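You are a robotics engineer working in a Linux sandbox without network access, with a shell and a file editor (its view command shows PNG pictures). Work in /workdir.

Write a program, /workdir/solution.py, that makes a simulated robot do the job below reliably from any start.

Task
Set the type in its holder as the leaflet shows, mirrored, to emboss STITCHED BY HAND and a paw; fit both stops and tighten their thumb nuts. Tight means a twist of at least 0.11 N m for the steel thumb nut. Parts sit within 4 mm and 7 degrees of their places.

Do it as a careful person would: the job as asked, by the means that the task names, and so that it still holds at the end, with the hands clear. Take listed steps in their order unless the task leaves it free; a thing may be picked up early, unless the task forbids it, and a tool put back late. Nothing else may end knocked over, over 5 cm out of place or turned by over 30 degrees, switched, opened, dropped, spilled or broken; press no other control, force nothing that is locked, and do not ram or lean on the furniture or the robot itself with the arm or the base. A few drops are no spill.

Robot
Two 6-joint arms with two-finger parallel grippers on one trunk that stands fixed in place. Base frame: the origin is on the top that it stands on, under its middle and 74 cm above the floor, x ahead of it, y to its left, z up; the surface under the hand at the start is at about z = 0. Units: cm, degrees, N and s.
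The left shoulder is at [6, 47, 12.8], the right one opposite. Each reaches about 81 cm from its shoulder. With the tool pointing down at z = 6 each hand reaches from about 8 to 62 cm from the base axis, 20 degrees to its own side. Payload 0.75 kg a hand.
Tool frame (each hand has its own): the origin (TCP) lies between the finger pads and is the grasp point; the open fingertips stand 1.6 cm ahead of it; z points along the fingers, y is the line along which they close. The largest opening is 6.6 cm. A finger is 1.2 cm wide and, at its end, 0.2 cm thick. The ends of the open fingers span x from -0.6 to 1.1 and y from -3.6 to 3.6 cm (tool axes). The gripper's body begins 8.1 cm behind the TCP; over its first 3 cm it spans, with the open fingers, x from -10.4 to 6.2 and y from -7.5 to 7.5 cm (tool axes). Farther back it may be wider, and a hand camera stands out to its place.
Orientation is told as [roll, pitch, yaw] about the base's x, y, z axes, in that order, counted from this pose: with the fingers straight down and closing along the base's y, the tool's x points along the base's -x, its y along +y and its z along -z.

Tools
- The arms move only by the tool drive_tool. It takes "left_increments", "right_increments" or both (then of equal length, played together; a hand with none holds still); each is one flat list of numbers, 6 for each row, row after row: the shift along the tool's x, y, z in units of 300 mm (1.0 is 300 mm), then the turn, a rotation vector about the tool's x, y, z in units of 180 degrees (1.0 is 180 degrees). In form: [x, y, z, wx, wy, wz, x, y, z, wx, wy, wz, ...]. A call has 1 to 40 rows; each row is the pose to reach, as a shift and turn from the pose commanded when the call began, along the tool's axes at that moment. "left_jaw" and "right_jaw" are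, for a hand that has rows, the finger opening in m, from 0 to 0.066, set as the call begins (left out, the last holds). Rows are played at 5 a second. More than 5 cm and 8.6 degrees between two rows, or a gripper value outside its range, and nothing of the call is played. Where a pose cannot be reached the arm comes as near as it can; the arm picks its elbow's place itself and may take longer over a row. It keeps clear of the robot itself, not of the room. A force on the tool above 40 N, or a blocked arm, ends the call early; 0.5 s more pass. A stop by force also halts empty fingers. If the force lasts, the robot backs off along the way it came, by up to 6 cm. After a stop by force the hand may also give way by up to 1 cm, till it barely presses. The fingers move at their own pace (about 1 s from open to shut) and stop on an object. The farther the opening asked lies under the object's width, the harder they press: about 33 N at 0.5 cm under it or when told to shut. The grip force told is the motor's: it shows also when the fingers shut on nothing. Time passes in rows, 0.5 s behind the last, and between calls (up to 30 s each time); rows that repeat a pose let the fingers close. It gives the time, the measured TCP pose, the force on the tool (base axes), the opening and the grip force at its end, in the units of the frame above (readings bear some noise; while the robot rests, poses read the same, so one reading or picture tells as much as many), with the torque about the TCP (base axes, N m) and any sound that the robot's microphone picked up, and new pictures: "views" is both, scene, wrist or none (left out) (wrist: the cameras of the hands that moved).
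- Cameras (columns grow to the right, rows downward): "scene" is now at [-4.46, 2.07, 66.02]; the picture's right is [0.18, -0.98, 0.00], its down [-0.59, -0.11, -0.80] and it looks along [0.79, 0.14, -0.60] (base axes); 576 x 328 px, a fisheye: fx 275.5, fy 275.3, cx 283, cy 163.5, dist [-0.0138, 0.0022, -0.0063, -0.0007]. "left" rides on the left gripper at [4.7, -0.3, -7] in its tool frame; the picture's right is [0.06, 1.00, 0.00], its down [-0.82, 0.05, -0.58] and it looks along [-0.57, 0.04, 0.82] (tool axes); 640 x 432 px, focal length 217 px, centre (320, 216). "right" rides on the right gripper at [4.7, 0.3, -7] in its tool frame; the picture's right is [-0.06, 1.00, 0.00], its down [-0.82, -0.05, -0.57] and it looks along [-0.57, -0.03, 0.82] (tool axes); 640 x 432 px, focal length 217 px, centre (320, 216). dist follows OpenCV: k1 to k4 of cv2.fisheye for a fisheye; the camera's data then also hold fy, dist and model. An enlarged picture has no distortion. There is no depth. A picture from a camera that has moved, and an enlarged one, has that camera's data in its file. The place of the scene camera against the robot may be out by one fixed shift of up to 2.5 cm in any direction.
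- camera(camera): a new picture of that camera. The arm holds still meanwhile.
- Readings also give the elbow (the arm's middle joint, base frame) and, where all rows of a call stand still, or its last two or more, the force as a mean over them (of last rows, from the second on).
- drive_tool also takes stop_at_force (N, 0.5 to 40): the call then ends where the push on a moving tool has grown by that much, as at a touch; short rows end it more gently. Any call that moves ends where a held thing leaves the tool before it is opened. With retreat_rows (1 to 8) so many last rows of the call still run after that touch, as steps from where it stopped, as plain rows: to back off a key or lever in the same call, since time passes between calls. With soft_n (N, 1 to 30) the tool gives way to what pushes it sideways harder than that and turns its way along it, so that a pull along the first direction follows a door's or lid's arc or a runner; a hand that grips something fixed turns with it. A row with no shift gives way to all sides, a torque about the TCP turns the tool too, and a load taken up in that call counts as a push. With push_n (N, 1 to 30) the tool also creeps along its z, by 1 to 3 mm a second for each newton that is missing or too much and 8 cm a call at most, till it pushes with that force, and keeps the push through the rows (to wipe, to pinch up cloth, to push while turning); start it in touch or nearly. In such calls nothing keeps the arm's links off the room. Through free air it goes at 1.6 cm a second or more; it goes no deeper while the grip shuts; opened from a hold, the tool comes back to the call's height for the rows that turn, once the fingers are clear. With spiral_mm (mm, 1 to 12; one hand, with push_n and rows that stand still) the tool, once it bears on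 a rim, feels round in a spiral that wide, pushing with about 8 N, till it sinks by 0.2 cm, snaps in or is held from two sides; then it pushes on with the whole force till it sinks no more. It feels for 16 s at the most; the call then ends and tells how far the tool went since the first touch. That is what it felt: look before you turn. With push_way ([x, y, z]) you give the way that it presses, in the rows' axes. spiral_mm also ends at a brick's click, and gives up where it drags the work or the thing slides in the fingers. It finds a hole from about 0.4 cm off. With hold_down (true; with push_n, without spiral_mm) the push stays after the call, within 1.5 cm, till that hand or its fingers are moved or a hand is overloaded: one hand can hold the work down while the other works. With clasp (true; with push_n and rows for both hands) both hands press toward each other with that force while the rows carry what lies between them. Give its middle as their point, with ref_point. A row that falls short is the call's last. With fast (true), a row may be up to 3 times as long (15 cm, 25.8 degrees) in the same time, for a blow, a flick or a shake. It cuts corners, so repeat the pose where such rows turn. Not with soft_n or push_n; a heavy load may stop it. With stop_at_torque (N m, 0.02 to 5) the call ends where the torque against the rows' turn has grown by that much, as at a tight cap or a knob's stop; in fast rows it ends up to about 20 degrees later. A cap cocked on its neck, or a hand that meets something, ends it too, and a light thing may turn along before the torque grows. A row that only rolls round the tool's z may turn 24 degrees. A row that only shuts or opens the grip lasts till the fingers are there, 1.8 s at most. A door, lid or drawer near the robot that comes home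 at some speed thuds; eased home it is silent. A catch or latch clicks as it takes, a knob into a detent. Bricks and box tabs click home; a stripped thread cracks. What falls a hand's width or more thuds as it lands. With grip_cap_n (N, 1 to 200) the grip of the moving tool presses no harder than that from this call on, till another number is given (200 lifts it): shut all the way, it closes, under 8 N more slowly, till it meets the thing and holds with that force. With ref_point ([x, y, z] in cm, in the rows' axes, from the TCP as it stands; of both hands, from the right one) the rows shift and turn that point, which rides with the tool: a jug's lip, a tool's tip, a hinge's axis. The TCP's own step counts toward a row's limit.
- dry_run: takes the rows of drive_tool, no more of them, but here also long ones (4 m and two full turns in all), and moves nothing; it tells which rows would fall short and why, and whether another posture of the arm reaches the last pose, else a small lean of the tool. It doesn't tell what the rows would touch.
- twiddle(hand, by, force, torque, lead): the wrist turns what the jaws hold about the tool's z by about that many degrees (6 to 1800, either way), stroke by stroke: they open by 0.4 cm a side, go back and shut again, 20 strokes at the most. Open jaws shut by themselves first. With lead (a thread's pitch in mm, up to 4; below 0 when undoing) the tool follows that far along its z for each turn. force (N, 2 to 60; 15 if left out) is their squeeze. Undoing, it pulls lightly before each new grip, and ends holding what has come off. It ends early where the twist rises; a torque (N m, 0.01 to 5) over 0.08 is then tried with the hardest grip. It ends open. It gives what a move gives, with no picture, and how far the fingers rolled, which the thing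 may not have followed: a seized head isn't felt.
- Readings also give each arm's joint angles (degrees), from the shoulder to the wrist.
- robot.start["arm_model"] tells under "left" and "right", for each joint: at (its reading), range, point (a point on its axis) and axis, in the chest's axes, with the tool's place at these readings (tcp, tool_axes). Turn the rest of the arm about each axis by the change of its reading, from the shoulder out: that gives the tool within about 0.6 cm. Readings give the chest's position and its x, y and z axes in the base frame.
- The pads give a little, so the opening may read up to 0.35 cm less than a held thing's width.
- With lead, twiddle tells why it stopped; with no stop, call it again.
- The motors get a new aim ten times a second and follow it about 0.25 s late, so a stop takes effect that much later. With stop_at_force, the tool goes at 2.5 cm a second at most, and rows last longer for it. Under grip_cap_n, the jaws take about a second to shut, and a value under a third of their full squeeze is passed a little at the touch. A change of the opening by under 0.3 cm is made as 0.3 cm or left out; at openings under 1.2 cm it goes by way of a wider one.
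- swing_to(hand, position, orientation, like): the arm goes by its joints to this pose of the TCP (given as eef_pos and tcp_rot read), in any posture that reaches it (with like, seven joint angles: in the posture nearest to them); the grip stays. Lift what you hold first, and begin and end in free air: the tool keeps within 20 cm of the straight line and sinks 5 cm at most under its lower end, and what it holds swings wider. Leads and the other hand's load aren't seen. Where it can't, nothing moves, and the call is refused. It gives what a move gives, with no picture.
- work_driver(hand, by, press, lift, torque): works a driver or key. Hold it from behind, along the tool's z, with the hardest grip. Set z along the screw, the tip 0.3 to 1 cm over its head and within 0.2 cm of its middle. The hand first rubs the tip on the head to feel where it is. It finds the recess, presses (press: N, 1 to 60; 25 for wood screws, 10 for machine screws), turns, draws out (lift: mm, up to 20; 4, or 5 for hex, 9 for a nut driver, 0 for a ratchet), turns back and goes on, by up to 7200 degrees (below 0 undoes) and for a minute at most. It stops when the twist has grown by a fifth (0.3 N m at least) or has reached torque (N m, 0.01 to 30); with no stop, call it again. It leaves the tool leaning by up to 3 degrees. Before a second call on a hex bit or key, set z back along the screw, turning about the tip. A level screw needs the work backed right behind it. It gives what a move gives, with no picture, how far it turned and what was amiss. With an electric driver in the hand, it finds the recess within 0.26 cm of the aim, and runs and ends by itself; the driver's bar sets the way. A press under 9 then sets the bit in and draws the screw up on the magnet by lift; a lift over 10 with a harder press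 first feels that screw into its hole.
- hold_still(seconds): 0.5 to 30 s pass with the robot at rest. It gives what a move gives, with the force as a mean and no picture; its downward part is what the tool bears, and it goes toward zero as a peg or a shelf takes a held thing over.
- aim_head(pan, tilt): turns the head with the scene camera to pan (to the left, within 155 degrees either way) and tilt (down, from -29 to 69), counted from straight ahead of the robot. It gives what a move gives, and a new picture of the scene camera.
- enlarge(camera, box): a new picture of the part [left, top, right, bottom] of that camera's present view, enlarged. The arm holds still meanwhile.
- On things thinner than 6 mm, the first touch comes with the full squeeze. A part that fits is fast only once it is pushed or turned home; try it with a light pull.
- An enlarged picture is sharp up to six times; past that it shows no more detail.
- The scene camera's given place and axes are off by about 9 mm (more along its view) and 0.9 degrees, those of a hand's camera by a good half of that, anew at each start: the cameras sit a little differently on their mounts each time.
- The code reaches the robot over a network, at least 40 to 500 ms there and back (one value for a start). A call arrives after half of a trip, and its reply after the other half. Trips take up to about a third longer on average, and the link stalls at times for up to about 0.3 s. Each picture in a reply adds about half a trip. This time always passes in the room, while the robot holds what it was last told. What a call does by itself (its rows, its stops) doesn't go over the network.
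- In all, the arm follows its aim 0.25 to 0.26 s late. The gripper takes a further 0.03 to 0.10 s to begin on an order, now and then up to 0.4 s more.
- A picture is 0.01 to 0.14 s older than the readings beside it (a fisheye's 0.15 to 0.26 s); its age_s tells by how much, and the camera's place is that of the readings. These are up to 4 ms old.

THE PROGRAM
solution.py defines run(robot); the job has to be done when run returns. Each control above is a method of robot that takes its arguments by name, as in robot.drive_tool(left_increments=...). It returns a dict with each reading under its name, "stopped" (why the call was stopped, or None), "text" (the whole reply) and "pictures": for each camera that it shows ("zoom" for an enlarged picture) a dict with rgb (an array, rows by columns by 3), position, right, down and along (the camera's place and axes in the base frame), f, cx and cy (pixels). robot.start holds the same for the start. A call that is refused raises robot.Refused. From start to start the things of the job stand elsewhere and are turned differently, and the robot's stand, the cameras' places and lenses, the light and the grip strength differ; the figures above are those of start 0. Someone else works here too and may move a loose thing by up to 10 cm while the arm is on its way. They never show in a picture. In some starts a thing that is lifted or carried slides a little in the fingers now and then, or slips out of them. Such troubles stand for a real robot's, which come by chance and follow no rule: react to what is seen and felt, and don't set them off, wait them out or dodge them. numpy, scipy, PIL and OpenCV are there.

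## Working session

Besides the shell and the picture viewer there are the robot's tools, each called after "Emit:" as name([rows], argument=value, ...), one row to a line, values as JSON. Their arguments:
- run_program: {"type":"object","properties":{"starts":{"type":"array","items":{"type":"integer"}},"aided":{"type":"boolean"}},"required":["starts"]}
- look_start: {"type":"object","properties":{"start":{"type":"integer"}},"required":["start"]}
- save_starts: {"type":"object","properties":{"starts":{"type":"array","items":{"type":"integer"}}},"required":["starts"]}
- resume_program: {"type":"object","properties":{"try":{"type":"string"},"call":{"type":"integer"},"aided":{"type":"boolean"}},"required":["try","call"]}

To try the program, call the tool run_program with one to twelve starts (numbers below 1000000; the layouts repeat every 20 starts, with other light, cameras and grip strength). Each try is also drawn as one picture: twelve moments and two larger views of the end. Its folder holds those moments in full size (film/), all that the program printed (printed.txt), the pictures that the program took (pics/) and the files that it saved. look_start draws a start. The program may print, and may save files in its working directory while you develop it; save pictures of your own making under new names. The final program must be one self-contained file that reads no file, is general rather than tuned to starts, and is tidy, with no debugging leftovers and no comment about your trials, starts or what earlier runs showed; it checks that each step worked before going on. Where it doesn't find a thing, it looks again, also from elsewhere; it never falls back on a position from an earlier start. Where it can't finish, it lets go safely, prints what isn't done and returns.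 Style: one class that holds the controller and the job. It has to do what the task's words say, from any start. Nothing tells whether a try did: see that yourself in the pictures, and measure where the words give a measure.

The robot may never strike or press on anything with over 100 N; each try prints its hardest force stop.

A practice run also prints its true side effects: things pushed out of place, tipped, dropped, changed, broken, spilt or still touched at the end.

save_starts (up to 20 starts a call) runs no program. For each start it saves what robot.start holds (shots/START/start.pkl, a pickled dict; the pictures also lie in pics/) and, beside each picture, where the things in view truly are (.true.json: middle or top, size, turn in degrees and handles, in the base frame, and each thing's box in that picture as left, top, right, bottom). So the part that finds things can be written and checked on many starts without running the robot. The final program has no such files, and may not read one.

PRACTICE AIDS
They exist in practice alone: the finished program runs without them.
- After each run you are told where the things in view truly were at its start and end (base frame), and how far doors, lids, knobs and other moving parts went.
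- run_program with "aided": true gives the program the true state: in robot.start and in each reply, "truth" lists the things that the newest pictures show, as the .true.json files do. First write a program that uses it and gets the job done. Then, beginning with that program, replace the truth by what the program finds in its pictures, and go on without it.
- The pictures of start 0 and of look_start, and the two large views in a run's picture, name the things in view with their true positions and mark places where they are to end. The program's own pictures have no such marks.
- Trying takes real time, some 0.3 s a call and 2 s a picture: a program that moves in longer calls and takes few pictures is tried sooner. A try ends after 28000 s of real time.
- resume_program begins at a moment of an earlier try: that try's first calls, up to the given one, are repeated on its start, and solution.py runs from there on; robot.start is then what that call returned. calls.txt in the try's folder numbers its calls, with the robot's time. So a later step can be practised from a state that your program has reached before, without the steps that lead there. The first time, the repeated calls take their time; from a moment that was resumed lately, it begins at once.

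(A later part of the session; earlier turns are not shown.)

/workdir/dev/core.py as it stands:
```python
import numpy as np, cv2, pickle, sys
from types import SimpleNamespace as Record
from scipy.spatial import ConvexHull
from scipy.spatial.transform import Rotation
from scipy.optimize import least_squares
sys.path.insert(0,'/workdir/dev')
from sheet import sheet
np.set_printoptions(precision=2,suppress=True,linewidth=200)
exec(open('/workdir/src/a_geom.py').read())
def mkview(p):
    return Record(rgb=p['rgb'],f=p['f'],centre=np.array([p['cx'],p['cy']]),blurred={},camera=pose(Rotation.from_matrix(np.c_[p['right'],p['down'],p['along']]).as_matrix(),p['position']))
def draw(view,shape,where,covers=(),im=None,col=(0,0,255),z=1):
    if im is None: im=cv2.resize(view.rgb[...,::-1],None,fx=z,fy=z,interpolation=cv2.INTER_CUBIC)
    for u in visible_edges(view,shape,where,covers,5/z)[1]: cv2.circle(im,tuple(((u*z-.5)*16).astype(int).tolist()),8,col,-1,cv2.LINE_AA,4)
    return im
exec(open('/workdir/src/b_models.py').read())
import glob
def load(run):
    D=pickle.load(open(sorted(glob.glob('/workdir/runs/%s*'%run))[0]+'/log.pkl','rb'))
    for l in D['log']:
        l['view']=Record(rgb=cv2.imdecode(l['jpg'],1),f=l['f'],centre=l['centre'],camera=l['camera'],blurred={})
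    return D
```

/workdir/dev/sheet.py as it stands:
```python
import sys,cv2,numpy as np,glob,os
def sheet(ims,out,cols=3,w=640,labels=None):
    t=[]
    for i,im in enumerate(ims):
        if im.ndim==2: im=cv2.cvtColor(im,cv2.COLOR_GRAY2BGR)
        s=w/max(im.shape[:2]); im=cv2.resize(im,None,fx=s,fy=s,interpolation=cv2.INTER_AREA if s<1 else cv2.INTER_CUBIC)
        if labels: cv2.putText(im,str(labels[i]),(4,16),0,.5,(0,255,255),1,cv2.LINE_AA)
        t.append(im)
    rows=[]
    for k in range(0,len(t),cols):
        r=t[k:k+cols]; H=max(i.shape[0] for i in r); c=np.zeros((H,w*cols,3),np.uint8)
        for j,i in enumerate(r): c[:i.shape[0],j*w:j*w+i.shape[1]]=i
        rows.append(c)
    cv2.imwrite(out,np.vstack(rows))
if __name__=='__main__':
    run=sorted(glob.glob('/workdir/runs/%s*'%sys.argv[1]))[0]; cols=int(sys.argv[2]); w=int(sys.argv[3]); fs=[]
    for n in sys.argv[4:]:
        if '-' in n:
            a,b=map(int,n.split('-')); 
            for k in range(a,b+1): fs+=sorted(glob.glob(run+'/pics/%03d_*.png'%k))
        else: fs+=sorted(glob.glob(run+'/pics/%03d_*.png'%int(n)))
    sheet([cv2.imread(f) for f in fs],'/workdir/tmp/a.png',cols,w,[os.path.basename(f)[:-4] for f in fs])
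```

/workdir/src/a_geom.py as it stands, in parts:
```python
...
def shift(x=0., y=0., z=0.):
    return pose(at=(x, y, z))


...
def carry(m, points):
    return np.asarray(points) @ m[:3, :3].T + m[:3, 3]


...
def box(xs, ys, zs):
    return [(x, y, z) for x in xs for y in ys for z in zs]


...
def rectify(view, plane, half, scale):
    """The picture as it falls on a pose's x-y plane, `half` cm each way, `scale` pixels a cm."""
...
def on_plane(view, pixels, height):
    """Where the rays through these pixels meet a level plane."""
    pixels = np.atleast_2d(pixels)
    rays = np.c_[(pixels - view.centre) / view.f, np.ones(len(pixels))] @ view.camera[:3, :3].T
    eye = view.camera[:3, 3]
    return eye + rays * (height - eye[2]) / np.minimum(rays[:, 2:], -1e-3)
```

View /workdir/tmp/a.png

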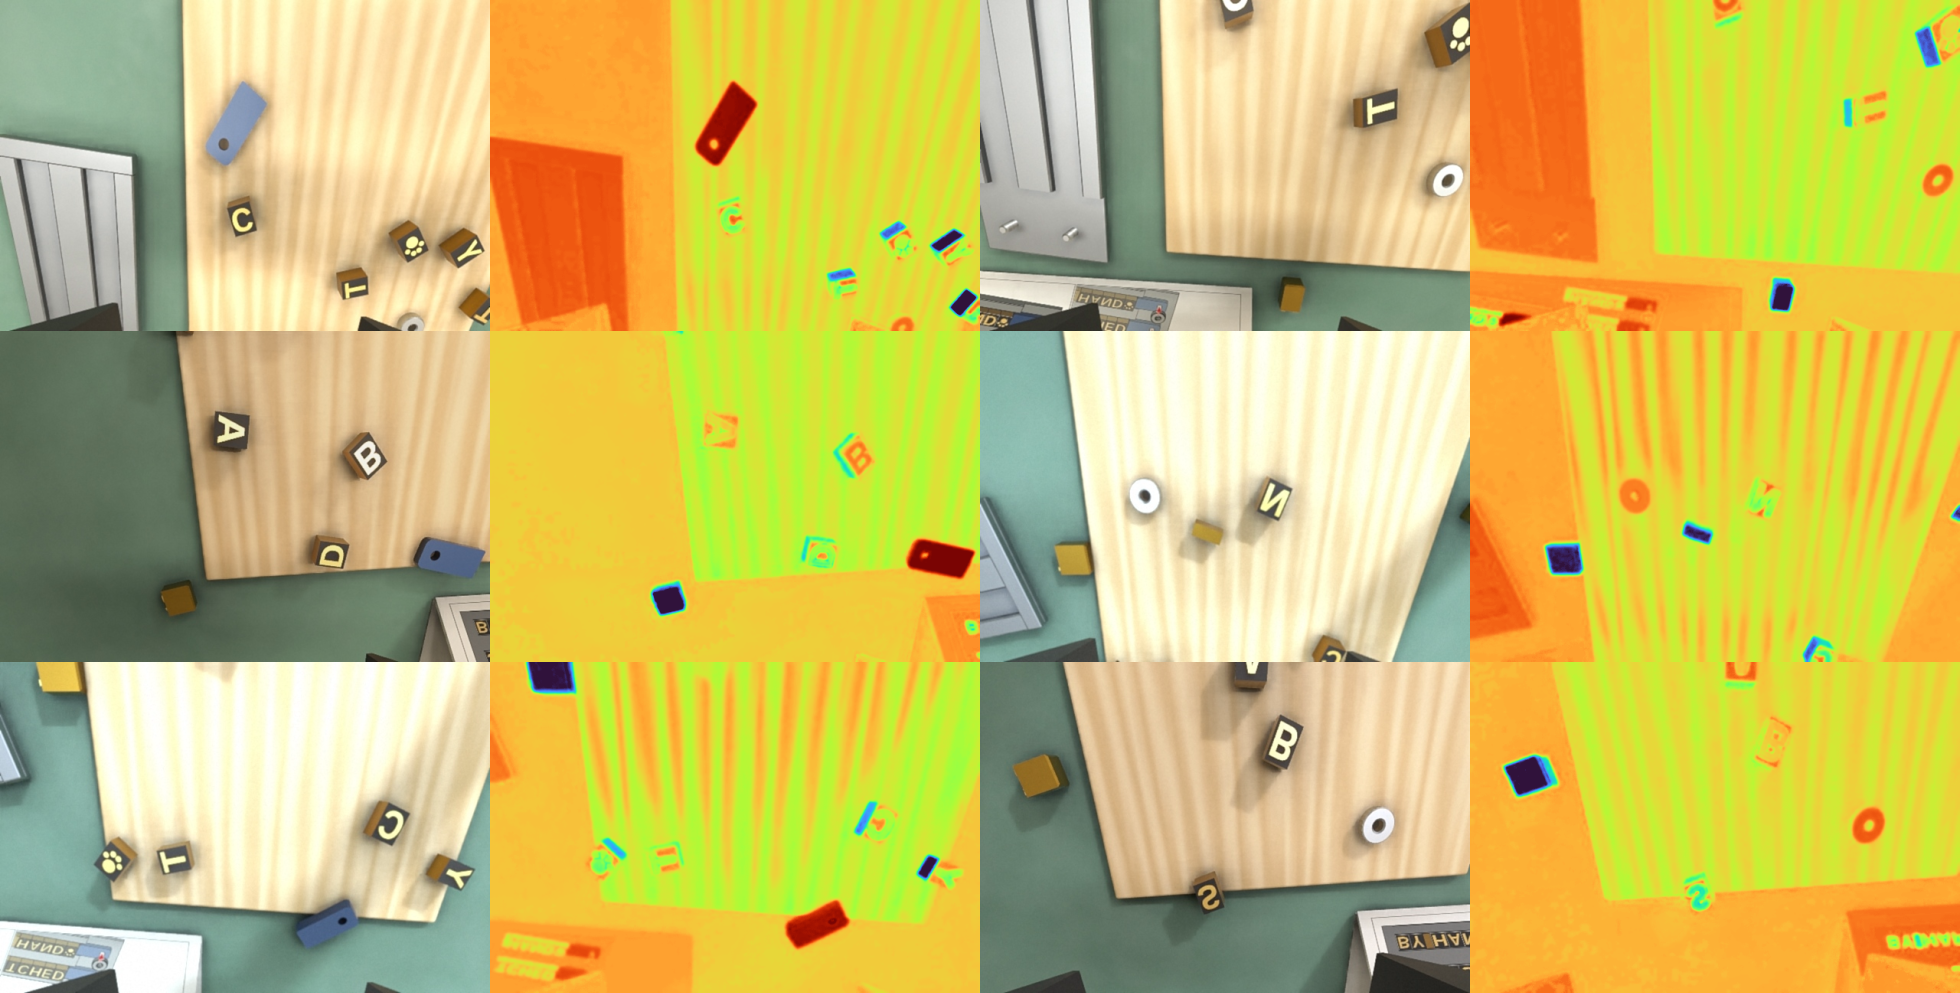

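```bash
cd /workdir; cat > src/x_spots.py <<'E'


def spots(view):
    scale = 8
    corners = on_plane(view, np.array(box((0, view.rgb.shape[1]), (0, view.rgb.shape[0]), (0,)))[:, :2], 1.7)
    low, high = corners.min(0), corners.max(0)
    plane, half = shift(*(low + high) / 2), (high - low)[:2] / 2
    flat = rectify(view, plane, half, scale)
    inside = cv2.erode(flat.max(2), np.ones((3, 3))) > 0
    near = cv2.distanceTransformWithLabels((~inside).astype(np.uint8), cv2.DIST_L2, 3, labelType=cv2.DIST_LABEL_PIXEL)[1]
    flat = flat[inside][near - 1]
    change = np.log(flat + np.float32(15)) - np.log(cv2.medianBlur(flat, 45) + np.float32(15))
    level = change.mean(2)
    odd = (np.maximum(-level / .55, level / .35) > 1) | (np.ptp(change, axis=2) > .17)
    odd = cv2.morphologyEx((odd & inside).astype(np.uint8), cv2.MORPH_CLOSE, np.ones((3, 3)))
    odd = cv2.morphologyEx(odd, cv2.MORPH_OPEN, np.ones((4, 4)))
    _, _, stats, middles = cv2.connectedComponentsWithStats(odd)
    return [carry(plane, np.r_[(m + .5 - np.array(flat.shape[1::-1]) / 2) / scale, 0]) for m, s in zip(middles[1:], stats[1:]) if s[4] < 30 * scale ** 2], flat, odd
E
cd dev; cat > c3.py <<'E'
from core import *
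exec(open('../src/x_spots.py').read())
ims=[]
for run in ('010_start10','010_start3'):
    D=load(run); V=[l['view'] for l in D['log'] if l['tag']=='station']
    for v in V:
        P,flat,odd=spots(v); im=flat[...,::-1].copy(); cv2.drawContours(im,cv2.findContours(odd,cv2.RETR_LIST,1)[0],-1,(0,0,255),1); ims.append(np.rot90(im).copy())
sheet(ims,'../tmp/a.png',4,490)
E
python3 c3.py
```

```text
(no output)
```

View /workdir/tmp/a.png

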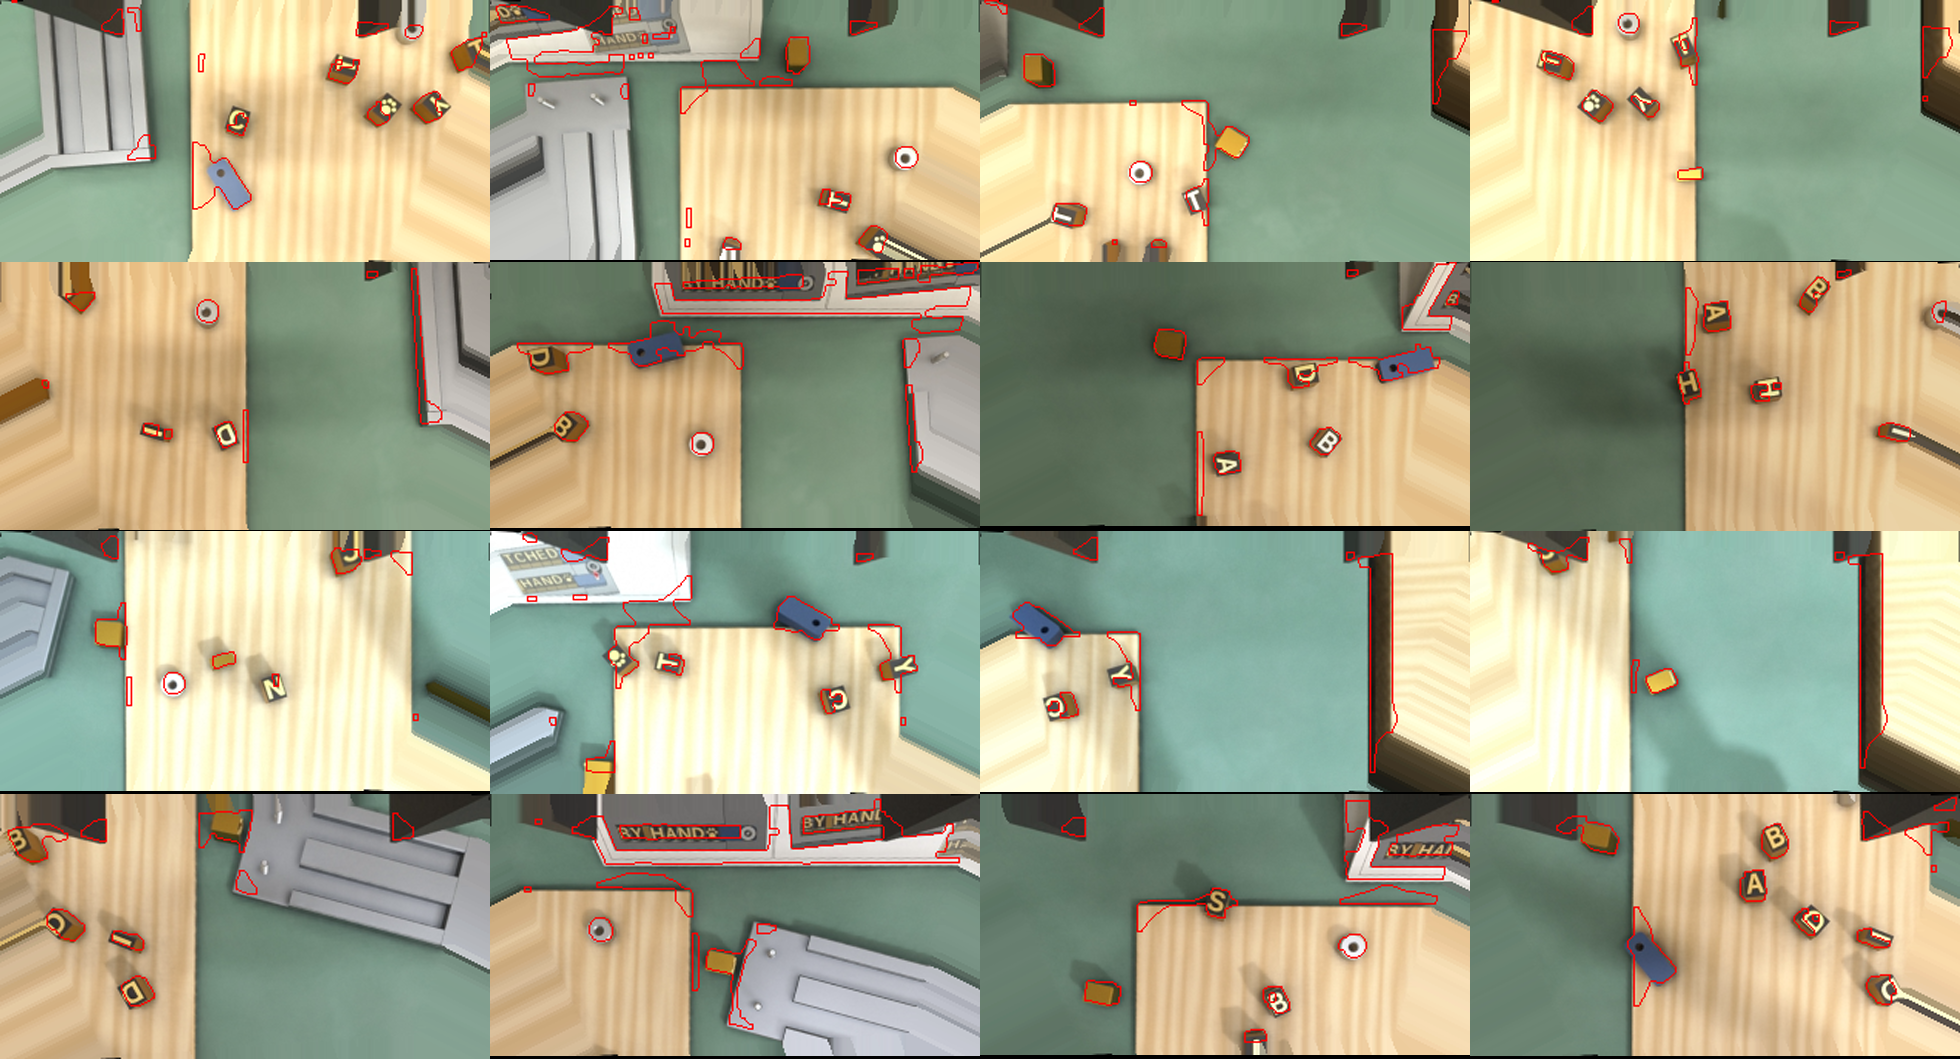

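```bash
cd /workdir; ls; ls src dev runs; wc -l src/*.py; cat src/_head.py src/a_geom.py
```

```text
dev
pics
runs
shots
solution.py
src
start0
tmp
dev:
__pycache__
ba_finger.py
ba_holder.py
band.py
band2.py
band3.py
band4.py
blk.py
c1.py
c2.py
c3.py
core.py
ex.py
gly.py
gly2.py
harness.py
kin.py
lay.py
pnp6.py
sh2.py
sheet.py
stopnut.py
stopnut2.py
vis.py

runs:
002_start1
003_start4
004_start4
005_start4
006_start4
007_start1
007_start2
007_start4
008_start2
008_start4
009_start16
009_start3
010_start10
010_start3

src:
_head.py
a_geom.py
b_models.py
c_arm.py
x_spots.py
x_survey.py
   12 src/_head.py
  209 src/a_geom.py
   91 src/b_models.py
  246 src/c_arm.py
   18 src/x_spots.py
   68 src/x_survey.py
  644 total
"""Set STITCHED / BY HAND and a paw in the type holder, fit both stops and tighten their nuts.

Lengths are in cm and angles in degrees. A pose is a 4 x 4 matrix. A part's own frame has its
origin on its foot and z up; set in the holder, its x points to the end wall and y up the letters.
"""
from types import SimpleNamespace as Record

import cv2
import numpy as np
from scipy.optimize import least_squares
from scipy.spatial import ConvexHull
from scipy.spatial.transform import Rotation


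# ---------------------------------------------------------------- rigid motions

def pose(rot=None, at=(0, 0, 0)):
    m = np.eye(4)
    if rot is not None:
        m[:3, :3] = rot
    m[:3, 3] = at
    return m


def shift(x=0., y=0., z=0.):
    return pose(at=(x, y, z))


def twist(v):
    """The pose given by a shift and a rotation vector in radians."""
    return pose(cv2.Rodrigues(np.array(v[3:], float))[0], v[:3])


def untwist(m):
    return np.r_[m[:3, 3], Rotation.from_matrix(m[:3, :3]).as_rotvec()]


def turn(axis, degrees):
    return twist(np.eye(6)[3 + 'xyz'.index(axis)] * np.radians(degrees))


def inverse(m):
    return pose(m[:3, :3].T, -m[:3, :3].T @ m[:3, 3])


def carry(m, points):
    return np.asarray(points) @ m[:3, :3].T + m[:3, 3]


def heading(m):
    return np.degrees(np.arctan2(m[1, 0] - m[0, 1], m[0, 0] + m[1, 1]))


def spread(xy, z, tilt, yaw):
    """Covariance of a pose, from deviations in cm and degrees."""
    return np.diag(np.r_[xy, xy, z, np.radians([tilt, tilt, yaw])] ** 2)


def box(xs, ys, zs):
    return [(x, y, z) for x in xs for y in ys for z in zs]


def ring(x, y, z, radius, count=24):
    angles = np.arange(count) * 2 * np.pi / count
    return [(x + radius * np.cos(a), y + radius * np.sin(a), z) for a in angles]


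DOWN = turn('y', 180)


# ---------------------------------------------------------------- edge models

def model(bodies, outlines=()):
    """Convex bodies, and closed lines on level faces, as short edges with their two faces."""
    edges, hulls = [], []
    for corners in bodies:
        hull = ConvexHull(corners)
        planes = hull.equations
        hulls.append(np.unique(planes.round(6), axis=0))
        for i, (triangle, others) in enumerate(zip(hull.simplices, hull.neighbors)):
            for k, j in enumerate(others):
                if j > i and planes[i, :3] @ planes[j, :3] < .9999:
                    sharp = planes[i, :3] @ planes[j, :3] < .87
                    edges.append((*hull.points[np.delete(triangle, k)], planes[[i, j]], sharp))
    for line, up in outlines:
        line = np.array(line, float)
        faces = np.array([[0, 0, up, -up * line[0, 2]]] * 2)
        edges += [(a, b, faces, True) for a, b in zip(line, np.roll(line, -1, 0))]
    pieces = []
    for a, b, faces, sharp in edges:
        n = int(np.ceil(np.linalg.norm(b - a) / .8))
        pieces += [(a + (b - a) * k / n, (b - a) / n, faces, sharp) for k in range(n)]
    start, run, faces, sharp = map(np.array, zip(*pieces))
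    return Record(start=start, run=run, faces=faces, sharp=sharp, hulls=hulls,
                  corners=np.vstack(bodies))


def project(view, points):
    """Pixels of points given in the camera's frame."""
    return points[..., :2] / points[..., 2:] * view.f + view.centre


def hidden(points, eye, hulls):
    """Which points have one of the convex bodies between them and the eye."""
    covered = np.zeros(len(points), bool)
    for planes in hulls:
        near = points @ planes[:, :3].T + planes[:, 3] + .004
        far = planes[:, :3] @ eye + planes[:, 3] + .004
        cut = near / np.where(near == far, 1e-9, near - far)
        enter = np.where((near > 0) & (far <= 0), cut, 0).max(1)
        leave = np.where((near <= 0) & (far > 0), cut, 1).min(1)
        covered |= (enter < leave) & ~((near > 0) & (far > 0)).any(1)
    return covered


def visible_edges(view, shape, where, covers=(), step=10):
    """Points along the edges in sight: place in the model, pixel, direction, length in pixels."""
    seen = inverse(view.camera) @ where
    eye = inverse(seen)[:3, 3]
    front = shape.faces[..., :3] @ eye + shape.faces[..., 3] > 0
    ends = carry(seen, [shape.start, shape.start + shape.run])
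    use = (front.any(1) != front.all(1)) | (front.all(1) & shape.sharp)
    use &= ends[..., 2].min(0) > 1.5
    a, b = project(view, ends[:, use])
    length = np.linalg.norm(b - a, axis=1) + 1e-9
    count = np.clip(np.round(length / step), 1, 30).astype(int)
    edge = np.repeat(np.arange(len(count)), count)
    part = (np.arange(len(edge)) - (np.cumsum(count) - count)[edge] + .5) / count[edge]
    points = shape.start[use][edge] + part[:, None] * shape.run[use][edge]
    pixels = project(view, carry(seen, points))
    keep = ((pixels > 3) & (pixels < np.array(view.rgb.shape[1::-1]) - 3)).all(1)
    keep[keep] = ~hidden(points[keep], eye, shape.hulls)
    for other, place in covers:
        into = inverse(place) @ where
        keep[keep] = ~hidden(carry(into, points[keep]), carry(into, eye), other.hulls)
    edge = edge[keep]
    return points[keep], pixels[keep], ((b - a) / length[:, None])[edge], (length / count)[edge]


def edge_peaks(view, pixels, along, length, reach, blur):
    """The five strongest steps in colour across each edge point: offsets and strengths."""
    if blur not in view.blurred:
        view.blurred[blur] = cv2.GaussianBlur(np.log(view.rgb + np.float32(25)), (0, 0), blur)
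    across = along[:, ::-1] * [-1, 1]
    grid = (pixels[:, None, None] - .5
            + np.arange(-reach - 1, reach + 2)[:, None, None] * across[:, None, None]
            + np.linspace(-.35, .35, 3)[:, None] * (along * length[:, None])[:, None, None])
    grid = grid.reshape(len(pixels), -1, 2).astype(np.float32)
    tone = cv2.remap(view.blurred[blur], grid, None, cv2.INTER_LINEAR, None, cv2.BORDER_REPLICATE)
    tone = tone.reshape(len(pixels), -1, 3, 3).mean(2)
    slope = (tone[:, 2:] - tone[:, :-2]) / 2
    slope = np.sqrt(slope.mean(2) ** 2 + 3 * slope.var(2)) * blur
    a, b, c = slope[:, :-2], slope[:, 1:-1], slope[:, 2:]
    peak = np.where((b > a) & (b >= c), b, 0)
    best = np.argsort(-peak, 1)[:, :5]
    a, b, c, peak = (np.take_along_axis(v, best, 1) for v in (a, b, c, peak))
    offset = best + 1 - reach + np.clip((a - c) / (2 * (a - 2 * b + c) - 1e-9), -.5, .5)
    return offset, peak ** 2 / (peak ** 2 + .02 ** 2), across


def fit(view, shape, guess, prior, covers=(), reach=.4, tries=24):
    """Lay a model's edges on those of a picture, searching `reach` cm round the guess."""
    stiffness = np.linalg.inv(prior)
    where, found = guess, Record(pose=guess, cover=0., support=0., cov=prior, count=0)
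    random, widest = np.random.default_rng(0), None
    for stage in range(3):
        points, pixels, along, length = visible_edges(view, shape, where, covers)
        if len(points) < 8:
            break
        seen = inverse(view.camera) @ where
        local = carry(seen, points)
        widest = widest or np.clip(reach * view.f / np.median(local[:, 2]), 5, 70)
        window = int(widest * (4 / widest) ** (stage / 2) + .5)
        sharpness = max(1., window / 7)
        offset, strength, across = edge_peaks(
            view, pixels, along, length, window, max(1, int(sharpness / 2)))
        pull = np.c_[across, -(across * local[:, :2]).sum(1) / local[:, 2]]
        pull = (pull * view.f / local[:, 2:]) @ seen[:3, :3]
        pull = np.c_[pull, np.cross(points, pull)]
        share = np.minimum(length / 10, 1) / 3
        moved = untwist(inverse(guess) @ where)
        scatter = np.linalg.inv(stiffness + pull.T @ pull / len(pull) / (window / 2.5) ** 2)
        moves = random.normal(size=(tries // (1 + 2 * stage) + 1, 6)) @ np.linalg.cholesky(scatter).T
        moves[0] = 0
        outer = (pull[:, :, None] * pull[:, None]).reshape(-1, 36)
        for sigma in [*np.geomspace(max(window / 3, sharpness), sharpness, 7), sharpness]:
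            miss = offset - (moves @ pull.T)[..., None]
            match = strength * np.exp(-miss ** 2 / (2 * sigma ** 2))
            total = match.sum(2)
            weight = share * total / (total + .3) / sigma ** 2
            normal = (weight @ outer).reshape(-1, 6, 6) + stiffness
            drive = (weight * (match * miss).sum(2) / (total + 1e-9)) @ pull
            moves += np.linalg.solve(normal, (drive - (moves + moved) @ stiffness)[..., None])[..., 0]
        match = match.max(2)
        strain = (((moves + moved) @ stiffness) * (moves + moved)).sum(1)
        k = np.argmax(np.log1p(match / .3) @ share - strain / 2)
        where = where @ twist(moves[k])
        found = Record(pose=where, cover=match[k] @ share / share.sum(), support=match[k] @ share,
                       cov=np.linalg.inv(normal[k]), count=len(points))
    return found


def rectify(view, plane, half, scale):
    """The picture as it falls on a pose's x-y plane, `half` cm each way, `scale` pixels a cm."""
    seen = inverse(view.camera) @ plane
    size = np.round(2 * scale * np.array(half)).astype(int)
    lens = np.array([[view.f, 0, view.centre[0] - .5], [0, view.f, view.centre[1] - .5], [0, 0, 1]])
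    grid = np.array([[1, 0, (1 - size[0]) / 2], [0, 1, (1 - size[1]) / 2], [0, 0, scale]])
    fine = int(np.clip(view.f / seen[2, 3] / scale + .5, 1, 5))
    finer = np.array([[1, 0, (1 - fine) / 2], [0, 1, (1 - fine) / 2], [0, 0, fine]])
    flat = cv2.warpPerspective(view.rgb, lens @ seen[:3, [0, 1, 3]] @ grid @ finer,
                               tuple(size * fine), flags=cv2.INTER_LINEAR | cv2.WARP_INVERSE_MAP)
    return cv2.resize(flat, tuple(size), interpolation=cv2.INTER_AREA)


def on_plane(view, pixels, height):
    """Where the rays through these pixels meet a level plane."""
    pixels = np.atleast_2d(pixels)
    rays = np.c_[(pixels - view.centre) / view.f, np.ones(len(pixels))] @ view.camera[:3, :3].T
    eye = view.camera[:3, 3]
    return eye + rays * (height - eye[2]) / np.minimum(rays[:, 2:], -1e-3)
```

```bash
cd /workdir; cat src/b_models.py; cat src/x_survey.py; cat dev/harness.py; cat dev/core.py dev/sheet.py
```

```text
# ---------------------------------------------------------------- the things of the job

ROWS = ((2.2, ('S', 'T', 'I', 'T', 'C', 'H', 'E', 'D')),
        (-2.2, ('B', 'Y', 'space', 'H', 'A', 'N', 'D', 'paw')))
WIDTHS = dict(S=1.5, T=1.5, I=1.0, C=1.6, H=1.6, E=1.4, D=1.6, B=1.4, Y=1.5, A=1.6, N=1.6,
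              paw=1.6, space=.8)
# The mirrored letters as they stand on the type, in tenths of a mm; a bar parts two outlines.
LETTERS = dict(
    S='-33,-72 -53,-57 -61,-38 -61,-24 -56,-10 -37,7 6,18 17,23 24,30 25,41 17,50 -1,53 -21,48 '
      '-30,34 -57,39 -54,51 -43,65 -28,73 -3,76 30,71 47,58 53,47 54,25 41,4 26,-5 -21,-18 '
      '-29,-25 -31,-34 -27,-45 -12,-51 9,-51 19,-48 28,-40 33,-30 60,-35 58,-47 45,-63 27,-73 0,-76',
    T='-14,-75 -14,51 -60,51 -60,75 60,75 60,51 14,51 14,-75',
    I='-16,-75 -16,75 16,75 16,-75',
    C='-23,-73 -49,-58 -64,-33 -40,-23 -31,-39 -18,-48 -3,-51 18,-45 29,-33 36,-12 36,11 31,31 '
      '20,45 -3,52 -22,47 -38,28 -63,35 -52,56 -36,69 -16,75 10,75 36,66 52,51 60,37 65,15 '
      '65,-14 57,-41 37,-64 13,-74',
    H='-65,-75 -65,75 -33,75 -33,15 33,15 33,75 65,75 65,-75 33,-75 33,-11 -33,-11 -33,-75',
    E='-55,-75 -55,-51 27,-51 27,-12 -45,-12 -45,12 27,12 27,50 -51,50 -51,75 55,75 55,-75',
    D='-36,-63 -56,-40 -64,-16 -64,19 -52,47 -34,64 -15,72 2,75 65,75 65,-75 -5,-75 | '
      '-5,-49 10,-51 34,-51 34,50 5,50 -10,46 -25,34 -34,5 -31,-21 -21,-39',
    B='-37,-68 -50,-55 -56,-36 -54,-18 -42,-2 -28,4 -39,12 -46,22 -48,46 -34,68 -15,75 55,75 '
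      '55,-75 -13,-75 | -19,23 -4,15 29,15 29,52 -3,52 -19,45 -22,33 | '
      '-25,-44 -7,-51 29,-51 29,-8 -2,-8 -20,-12 -29,-27',
    Y='-14,-75 -14,-14 -60,75 -31,75 0,13 31,75 60,75 14,-14 14,-75',
    A='-65,-75 -17,75 17,75 65,-75 37,-75 24,-37 -24,-37 -37,-75 | 18,-12 0,49 -18,-12',
    N='-65,-75 -65,75 -37,75 -37,-38 28,75 65,75 65,-75 37,-75 37,38 -28,-75')
PAW = ((0, -.3, .39), (-.2, .5, .17), (.2, .5, .17), (-.51, .15, .16), (.51, .15, .16))
SHOULDER, FACE, SPACE_TOP, STOP_TOP, NUT_TOP = 2.15, 2.3, 1.9, 1.0, 1.2
BED, RAIL_TOP, WALL, STUD, STUD_TOP = .8, 1.6, 8.14, -7.19, 2.7
BOARD_TOP = .8
TIP = 1.6


def slug(width, height):
    """The body of a piece of type, with its bevelled foot."""
    x = width / 2
    return box((-x, x), (-1, 1), (.15, height)) + box((.1 - x, x - .1), (-.9, .9), (0,))


def glyph(kind):
    if kind == 'paw':
        return [np.array(ring(x, y, FACE, radius, 12)) for x, y, radius in PAW]
    return [np.array([[*map(int, point.split(',')), 100 * FACE] for point in line.split()]) / 100
            for line in LETTERS[kind].split('|')]


def part_models():
    shapes = {kind: model([slug(WIDTHS[kind], SHOULDER)], [(line, 1) for line in glyph(kind)])
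              for kind in [*LETTERS, 'paw']}
    shapes.update({width: model([slug(width, SHOULDER)]) for width in (1.0, 1.4, 1.5, 1.6)})
    shapes['space'] = model([slug(WIDTHS['space'], SPACE_TOP)])
    side = [(-.99, .52), (-.93, .74), (-.77, .9), (-.55, .96), (3.31, .96), (3.38, .89)]
    shapes['stop'] = model([[(x, k * y, z) for x, y in side for k in (-1, 1) for z in (0, STOP_TOP)]],
                           [(ring(0, 0, STOP_TOP, .345, 16), 1)])
    shapes['nut'] = model([ring(0, 0, .1, 1.) + ring(0, 0, NUT_TOP - .1, 1.)],
                          [(ring(0, 0, NUT_TOP, radius), 1) for radius in (.93, .43)])
    return shapes


def holder_model():
    length, width = 9.33, 4.58
    bodies = [box((-length, length), (-width, width), (0, BED)),
              box((WALL, length), (-width, width), (BED, RAIL_TOP))]
    for a, b in ((-width, -3.24), (-1.16, 1.16), (3.24, width)):
        bodies.append(box((-4.5, WALL), (a, b), (BED, RAIL_TOP - .2))
                      + box((-4.5, WALL), (a + .11, b - .11), (RAIL_TOP,)))
    for y, _ in ROWS:
        bodies.append(ring(STUD, y, BED, .3, 16) + ring(STUD, y, STUD_TOP - .09, .3, 16)
                      + ring(STUD, y, STUD_TOP, .21, 16))
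    return model(bodies)


def finger_section(gap, rise, side):
    """The corners of a finger's cross-section, `rise` above its tip, in the tool's frame."""
    return box((-.25 - .363 * rise, .75 + .187 * rise),
               (side * (gap / 2 + .1 * rise), side * (gap / 2 + .157 + .468 * rise)), (TIP - rise,))


def finger_model(gap):
    """Both fingers; only the edges near their tips are straight enough to be fitted."""
    shape = model([finger_section(gap, 0, side) + finger_section(gap, 7, side) for side in (-1, 1)])
    tips = shape.start[:, 2] + shape.run[:, 2] / 2 > TIP - 3
    shape.start, shape.run, shape.faces = shape.start[tips], shape.run[tips], shape.faces[tips]
    shape.sharp = np.zeros(tips.sum(), bool)
    return shape


PARTS = part_models()
HOLDER = holder_model()

    def clearance(self, arm, hand, gap):
        P=carry(hand,box((-10.4,6.2),(-7.5,7.5),(-8,-12)))
        return min(P[:,2].min(),(50+.3*P[:,2]-P[:,0]).min())

    def fingers(self, arm):
        return [(finger_model(arm.gap), self.tool(arm))]

    def find_holder(self, arm):
        view = self.picture(arm)
        middle = np.array([34., 0, 1.3])
        flat = np.log(rectify(view, shift(*middle), (24, 24), 3) + np.float32(25))
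        blue = flat[..., 2] - flat[..., 1]
        lit = flat.max(2) > np.log(80)
        steel = (lit & (blue > np.median(blue[lit]) + .09)).astype(np.float32)
        best = []
        for yaw in range(0, 180, 6):
            kernel = np.zeros((81, 81), np.float32)
            for size, value in (((23, 13.4), -1), ((18.8, 9.2), 1)):
                cv2.fillConvexPoly(kernel, cv2.boxPoints(((40, 40), np.multiply(size, 3), yaw)).round().astype(np.int32), value)
            _, score, _, at = cv2.minMaxLoc(cv2.filter2D(steel, -1, kernel))
            best.append((score, yaw, at))
        _, yaw, at = max(best)
        guess = shift(*(middle[:2] + (np.array(at) - 71.5) / 3))
        view = self.close_up(arm, guess[:3, 3], 24)
        fits = [fit(view, HOLDER, guess @ turn('z', yaw + k), spread(1., 1., 3, 4), self.fingers(arm), 1.5, 150) for k in (0, 180)]
        print('holder',[round(f.cover,2) for f in fits])
        return max(fits, key=lambda f: f.support).pose

    def calibrate(self, arm):
        self.swing(arm, self.posture(arm, shift(32, 4 * arm.side, 20) @ turn('y', -8) @ DOWN))
        self.calibrate_mount(arm)
        self.set_jaw(arm, 6.6)
        found = self.find_holder(arm)
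        self.holder = shift(*found[:2, 3]) @ turn('z', heading(found))
        loose = spread(1., 1., 3, 4)
        for k, (height, yaw, back) in enumerate(((24, 0, 0), (15, -60, 0), (15, 60, 0), (17, 0, 14), (30, 40, 18), (17, -40, 9))):
            self.move(arm, self.overlook(arm, self.holder[:3, 3] + [0, 0, 1], height, yaw, back))
            view = self.close_up(arm, self.holder[:3, 3], 19)
            found = fit(view, HOLDER, self.holder, loose if k<3 else loose/9, self.fingers(arm), 1.5 if k<3 else .6, 150)
            found = fit(view, HOLDER, found.pose, loose, self.fingers(arm), .15)
            print('cal',arm.name,round(found.cover,2),found.pose[:3,3].round(2),round(heading(found.pose),1),(found.pose[:2,2]*57.3).round(1))
            if found.cover > .4:
                weight = np.linalg.cholesky(np.linalg.inv(4*found.cov + spread(.06, .06, .12, .12))).T
                self.sightings.append((arm, arm.read, inverse(view.camera) @ found.pose, weight))
                self.adjust_zeros()
        print(arm.zero.round(2), self.holder[:2,3].round(2), round(heading(self.holder),2))

    def work(self):
        left, right = self.arms
        for arm in self.arms:
            self.swing(arm, self.posture(arm, shift(26, 38 * arm.side, 22) @ DOWN))
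        for arm in self.arms:
            self.calibrate(arm)
            for x, y in ((30.5, 16), (42, 16), (43, 38), (30.5, 38)):
                self.move(arm, shift(x, y * arm.side, 23) @ DOWN)
                self.tag = 'wide'; self.picture(arm)
                self.tag = 'station'; view = self.picture(arm, (320, 0), 2.3)
                for t in self.truth:
                    c = np.array(t['centre']); u = project(view, carry(inverse(view.camera), c))
                    if (u > 30).all() and (u < [610, 400]).all() and t['name'] != 'type holder' and (t['tilt'] > 3 or t['name'][0] == 's' or np.random.rand() < .3):
                        self.tag = t; self.close_up(arm, c, 6)
            self.tag = None
            self.move(arm, shift(26, 38 * arm.side, 22) @ DOWN)


class Setback(Exception):
    pass


import pickle, time
class Dev(Typesetter):
    tag = None
    def __init__(s, robot):
        s.log = []; s.moves = []; s.truth = robot.start.get('truth'); super().__init__(robot)
    def picture(s, arm, middle=None, zoom=1.):
        v = super().picture(arm, middle, zoom)
        s.log.append(dict(tag=s.tag, jpg=cv2.imencode('.jpg', v.rgb, [1, 97])[1], f=v.f, centre=v.centre, camera=v.camera, arm=arm.name, read=arm.read, gap=arm.gap, tool=s.tool(arm)))
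        return v
    def move(s, arm, *goals, **kw):
        super().move(arm, *goals, **kw); s.moves.append((arm.name, (s.tool(arm) - goals[-1])[:3, 3], arm.bias.copy(), arm.slack.copy()))
def run(robot):
    t0 = time.time(); d = Dev(robot)
    try: d.work()
    finally:
        pickle.dump(dict(log=d.log, moves=d.moves, arms=d.arms, holder=d.holder, truth=d.truth, sightings=d.sightings), open('log.pkl', 'wb')); print('real', round(time.time() - t0), 'cpu', round(time.process_time()))
import numpy as np, cv2, pickle, sys
from types import SimpleNamespace as Record
from scipy.spatial import ConvexHull
from scipy.spatial.transform import Rotation
from scipy.optimize import least_squares
sys.path.insert(0,'/workdir/dev')
from sheet import sheet
np.set_printoptions(precision=2,suppress=True,linewidth=200)
exec(open('/workdir/src/a_geom.py').read())
def mkview(p):
    return Record(rgb=p['rgb'],f=p['f'],centre=np.array([p['cx'],p['cy']]),blurred={},camera=pose(Rotation.from_matrix(np.c_[p['right'],p['down'],p['along']]).as_matrix(),p['position']))
def draw(view,shape,where,covers=(),im=None,col=(0,0,255),z=1):
    if im is None: im=cv2.resize(view.rgb[...,::-1],None,fx=z,fy=z,interpolation=cv2.INTER_CUBIC)
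    for u in visible_edges(view,shape,where,covers,5/z)[1]: cv2.circle(im,tuple(((u*z-.5)*16).astype(int).tolist()),8,col,-1,cv2.LINE_AA,4)
    return im
exec(open('/workdir/src/b_models.py').read())
import glob
def load(run):
    D=pickle.load(open(sorted(glob.glob('/workdir/runs/%s*'%run))[0]+'/log.pkl','rb'))
    for l in D['log']:
        l['view']=Record(rgb=cv2.imdecode(l['jpg'],1),f=l['f'],centre=l['centre'],camera=l['camera'],blurred={})
    return D
import sys,cv2,numpy as np,glob,os
def sheet(ims,out,cols=3,w=640,labels=None):
    t=[]
    for i,im in enumerate(ims):
        if im.ndim==2: im=cv2.cvtColor(im,cv2.COLOR_GRAY2BGR)
        s=w/max(im.shape[:2]); im=cv2.resize(im,None,fx=s,fy=s,interpolation=cv2.INTER_AREA if s<1 else cv2.INTER_CUBIC)
        if labels: cv2.putText(im,str(labels[i]),(4,16),0,.5,(0,255,255),1,cv2.LINE_AA)
        t.append(im)
    rows=[]
    for k in range(0,len(t),cols):
        r=t[k:k+cols]; H=max(i.shape[0] for i in r); c=np.zeros((H,w*cols,3),np.uint8)
        for j,i in enumerate(r): c[:i.shape[0],j*w:j*w+i.shape[1]]=i
        rows.append(c)
    cv2.imwrite(out,np.vstack(rows))
if __name__=='__main__':
    run=sorted(glob.glob('/workdir/runs/%s*'%sys.argv[1]))[0]; cols=int(sys.argv[2]); w=int(sys.argv[3]); fs=[]
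    for n in sys.argv[4:]:
        if '-' in n:
            a,b=map(int,n.split('-')); 
            for k in range(a,b+1): fs+=sorted(glob.glob(run+'/pics/%03d_*.png'%k))
        else: fs+=sorted(glob.glob(run+'/pics/%03d_*.png'%int(n)))
    sheet([cv2.imread(f) for f in fs],'/workdir/tmp/a.png',cols,w,[os.path.basename(f)[:-4] for f in fs])
```

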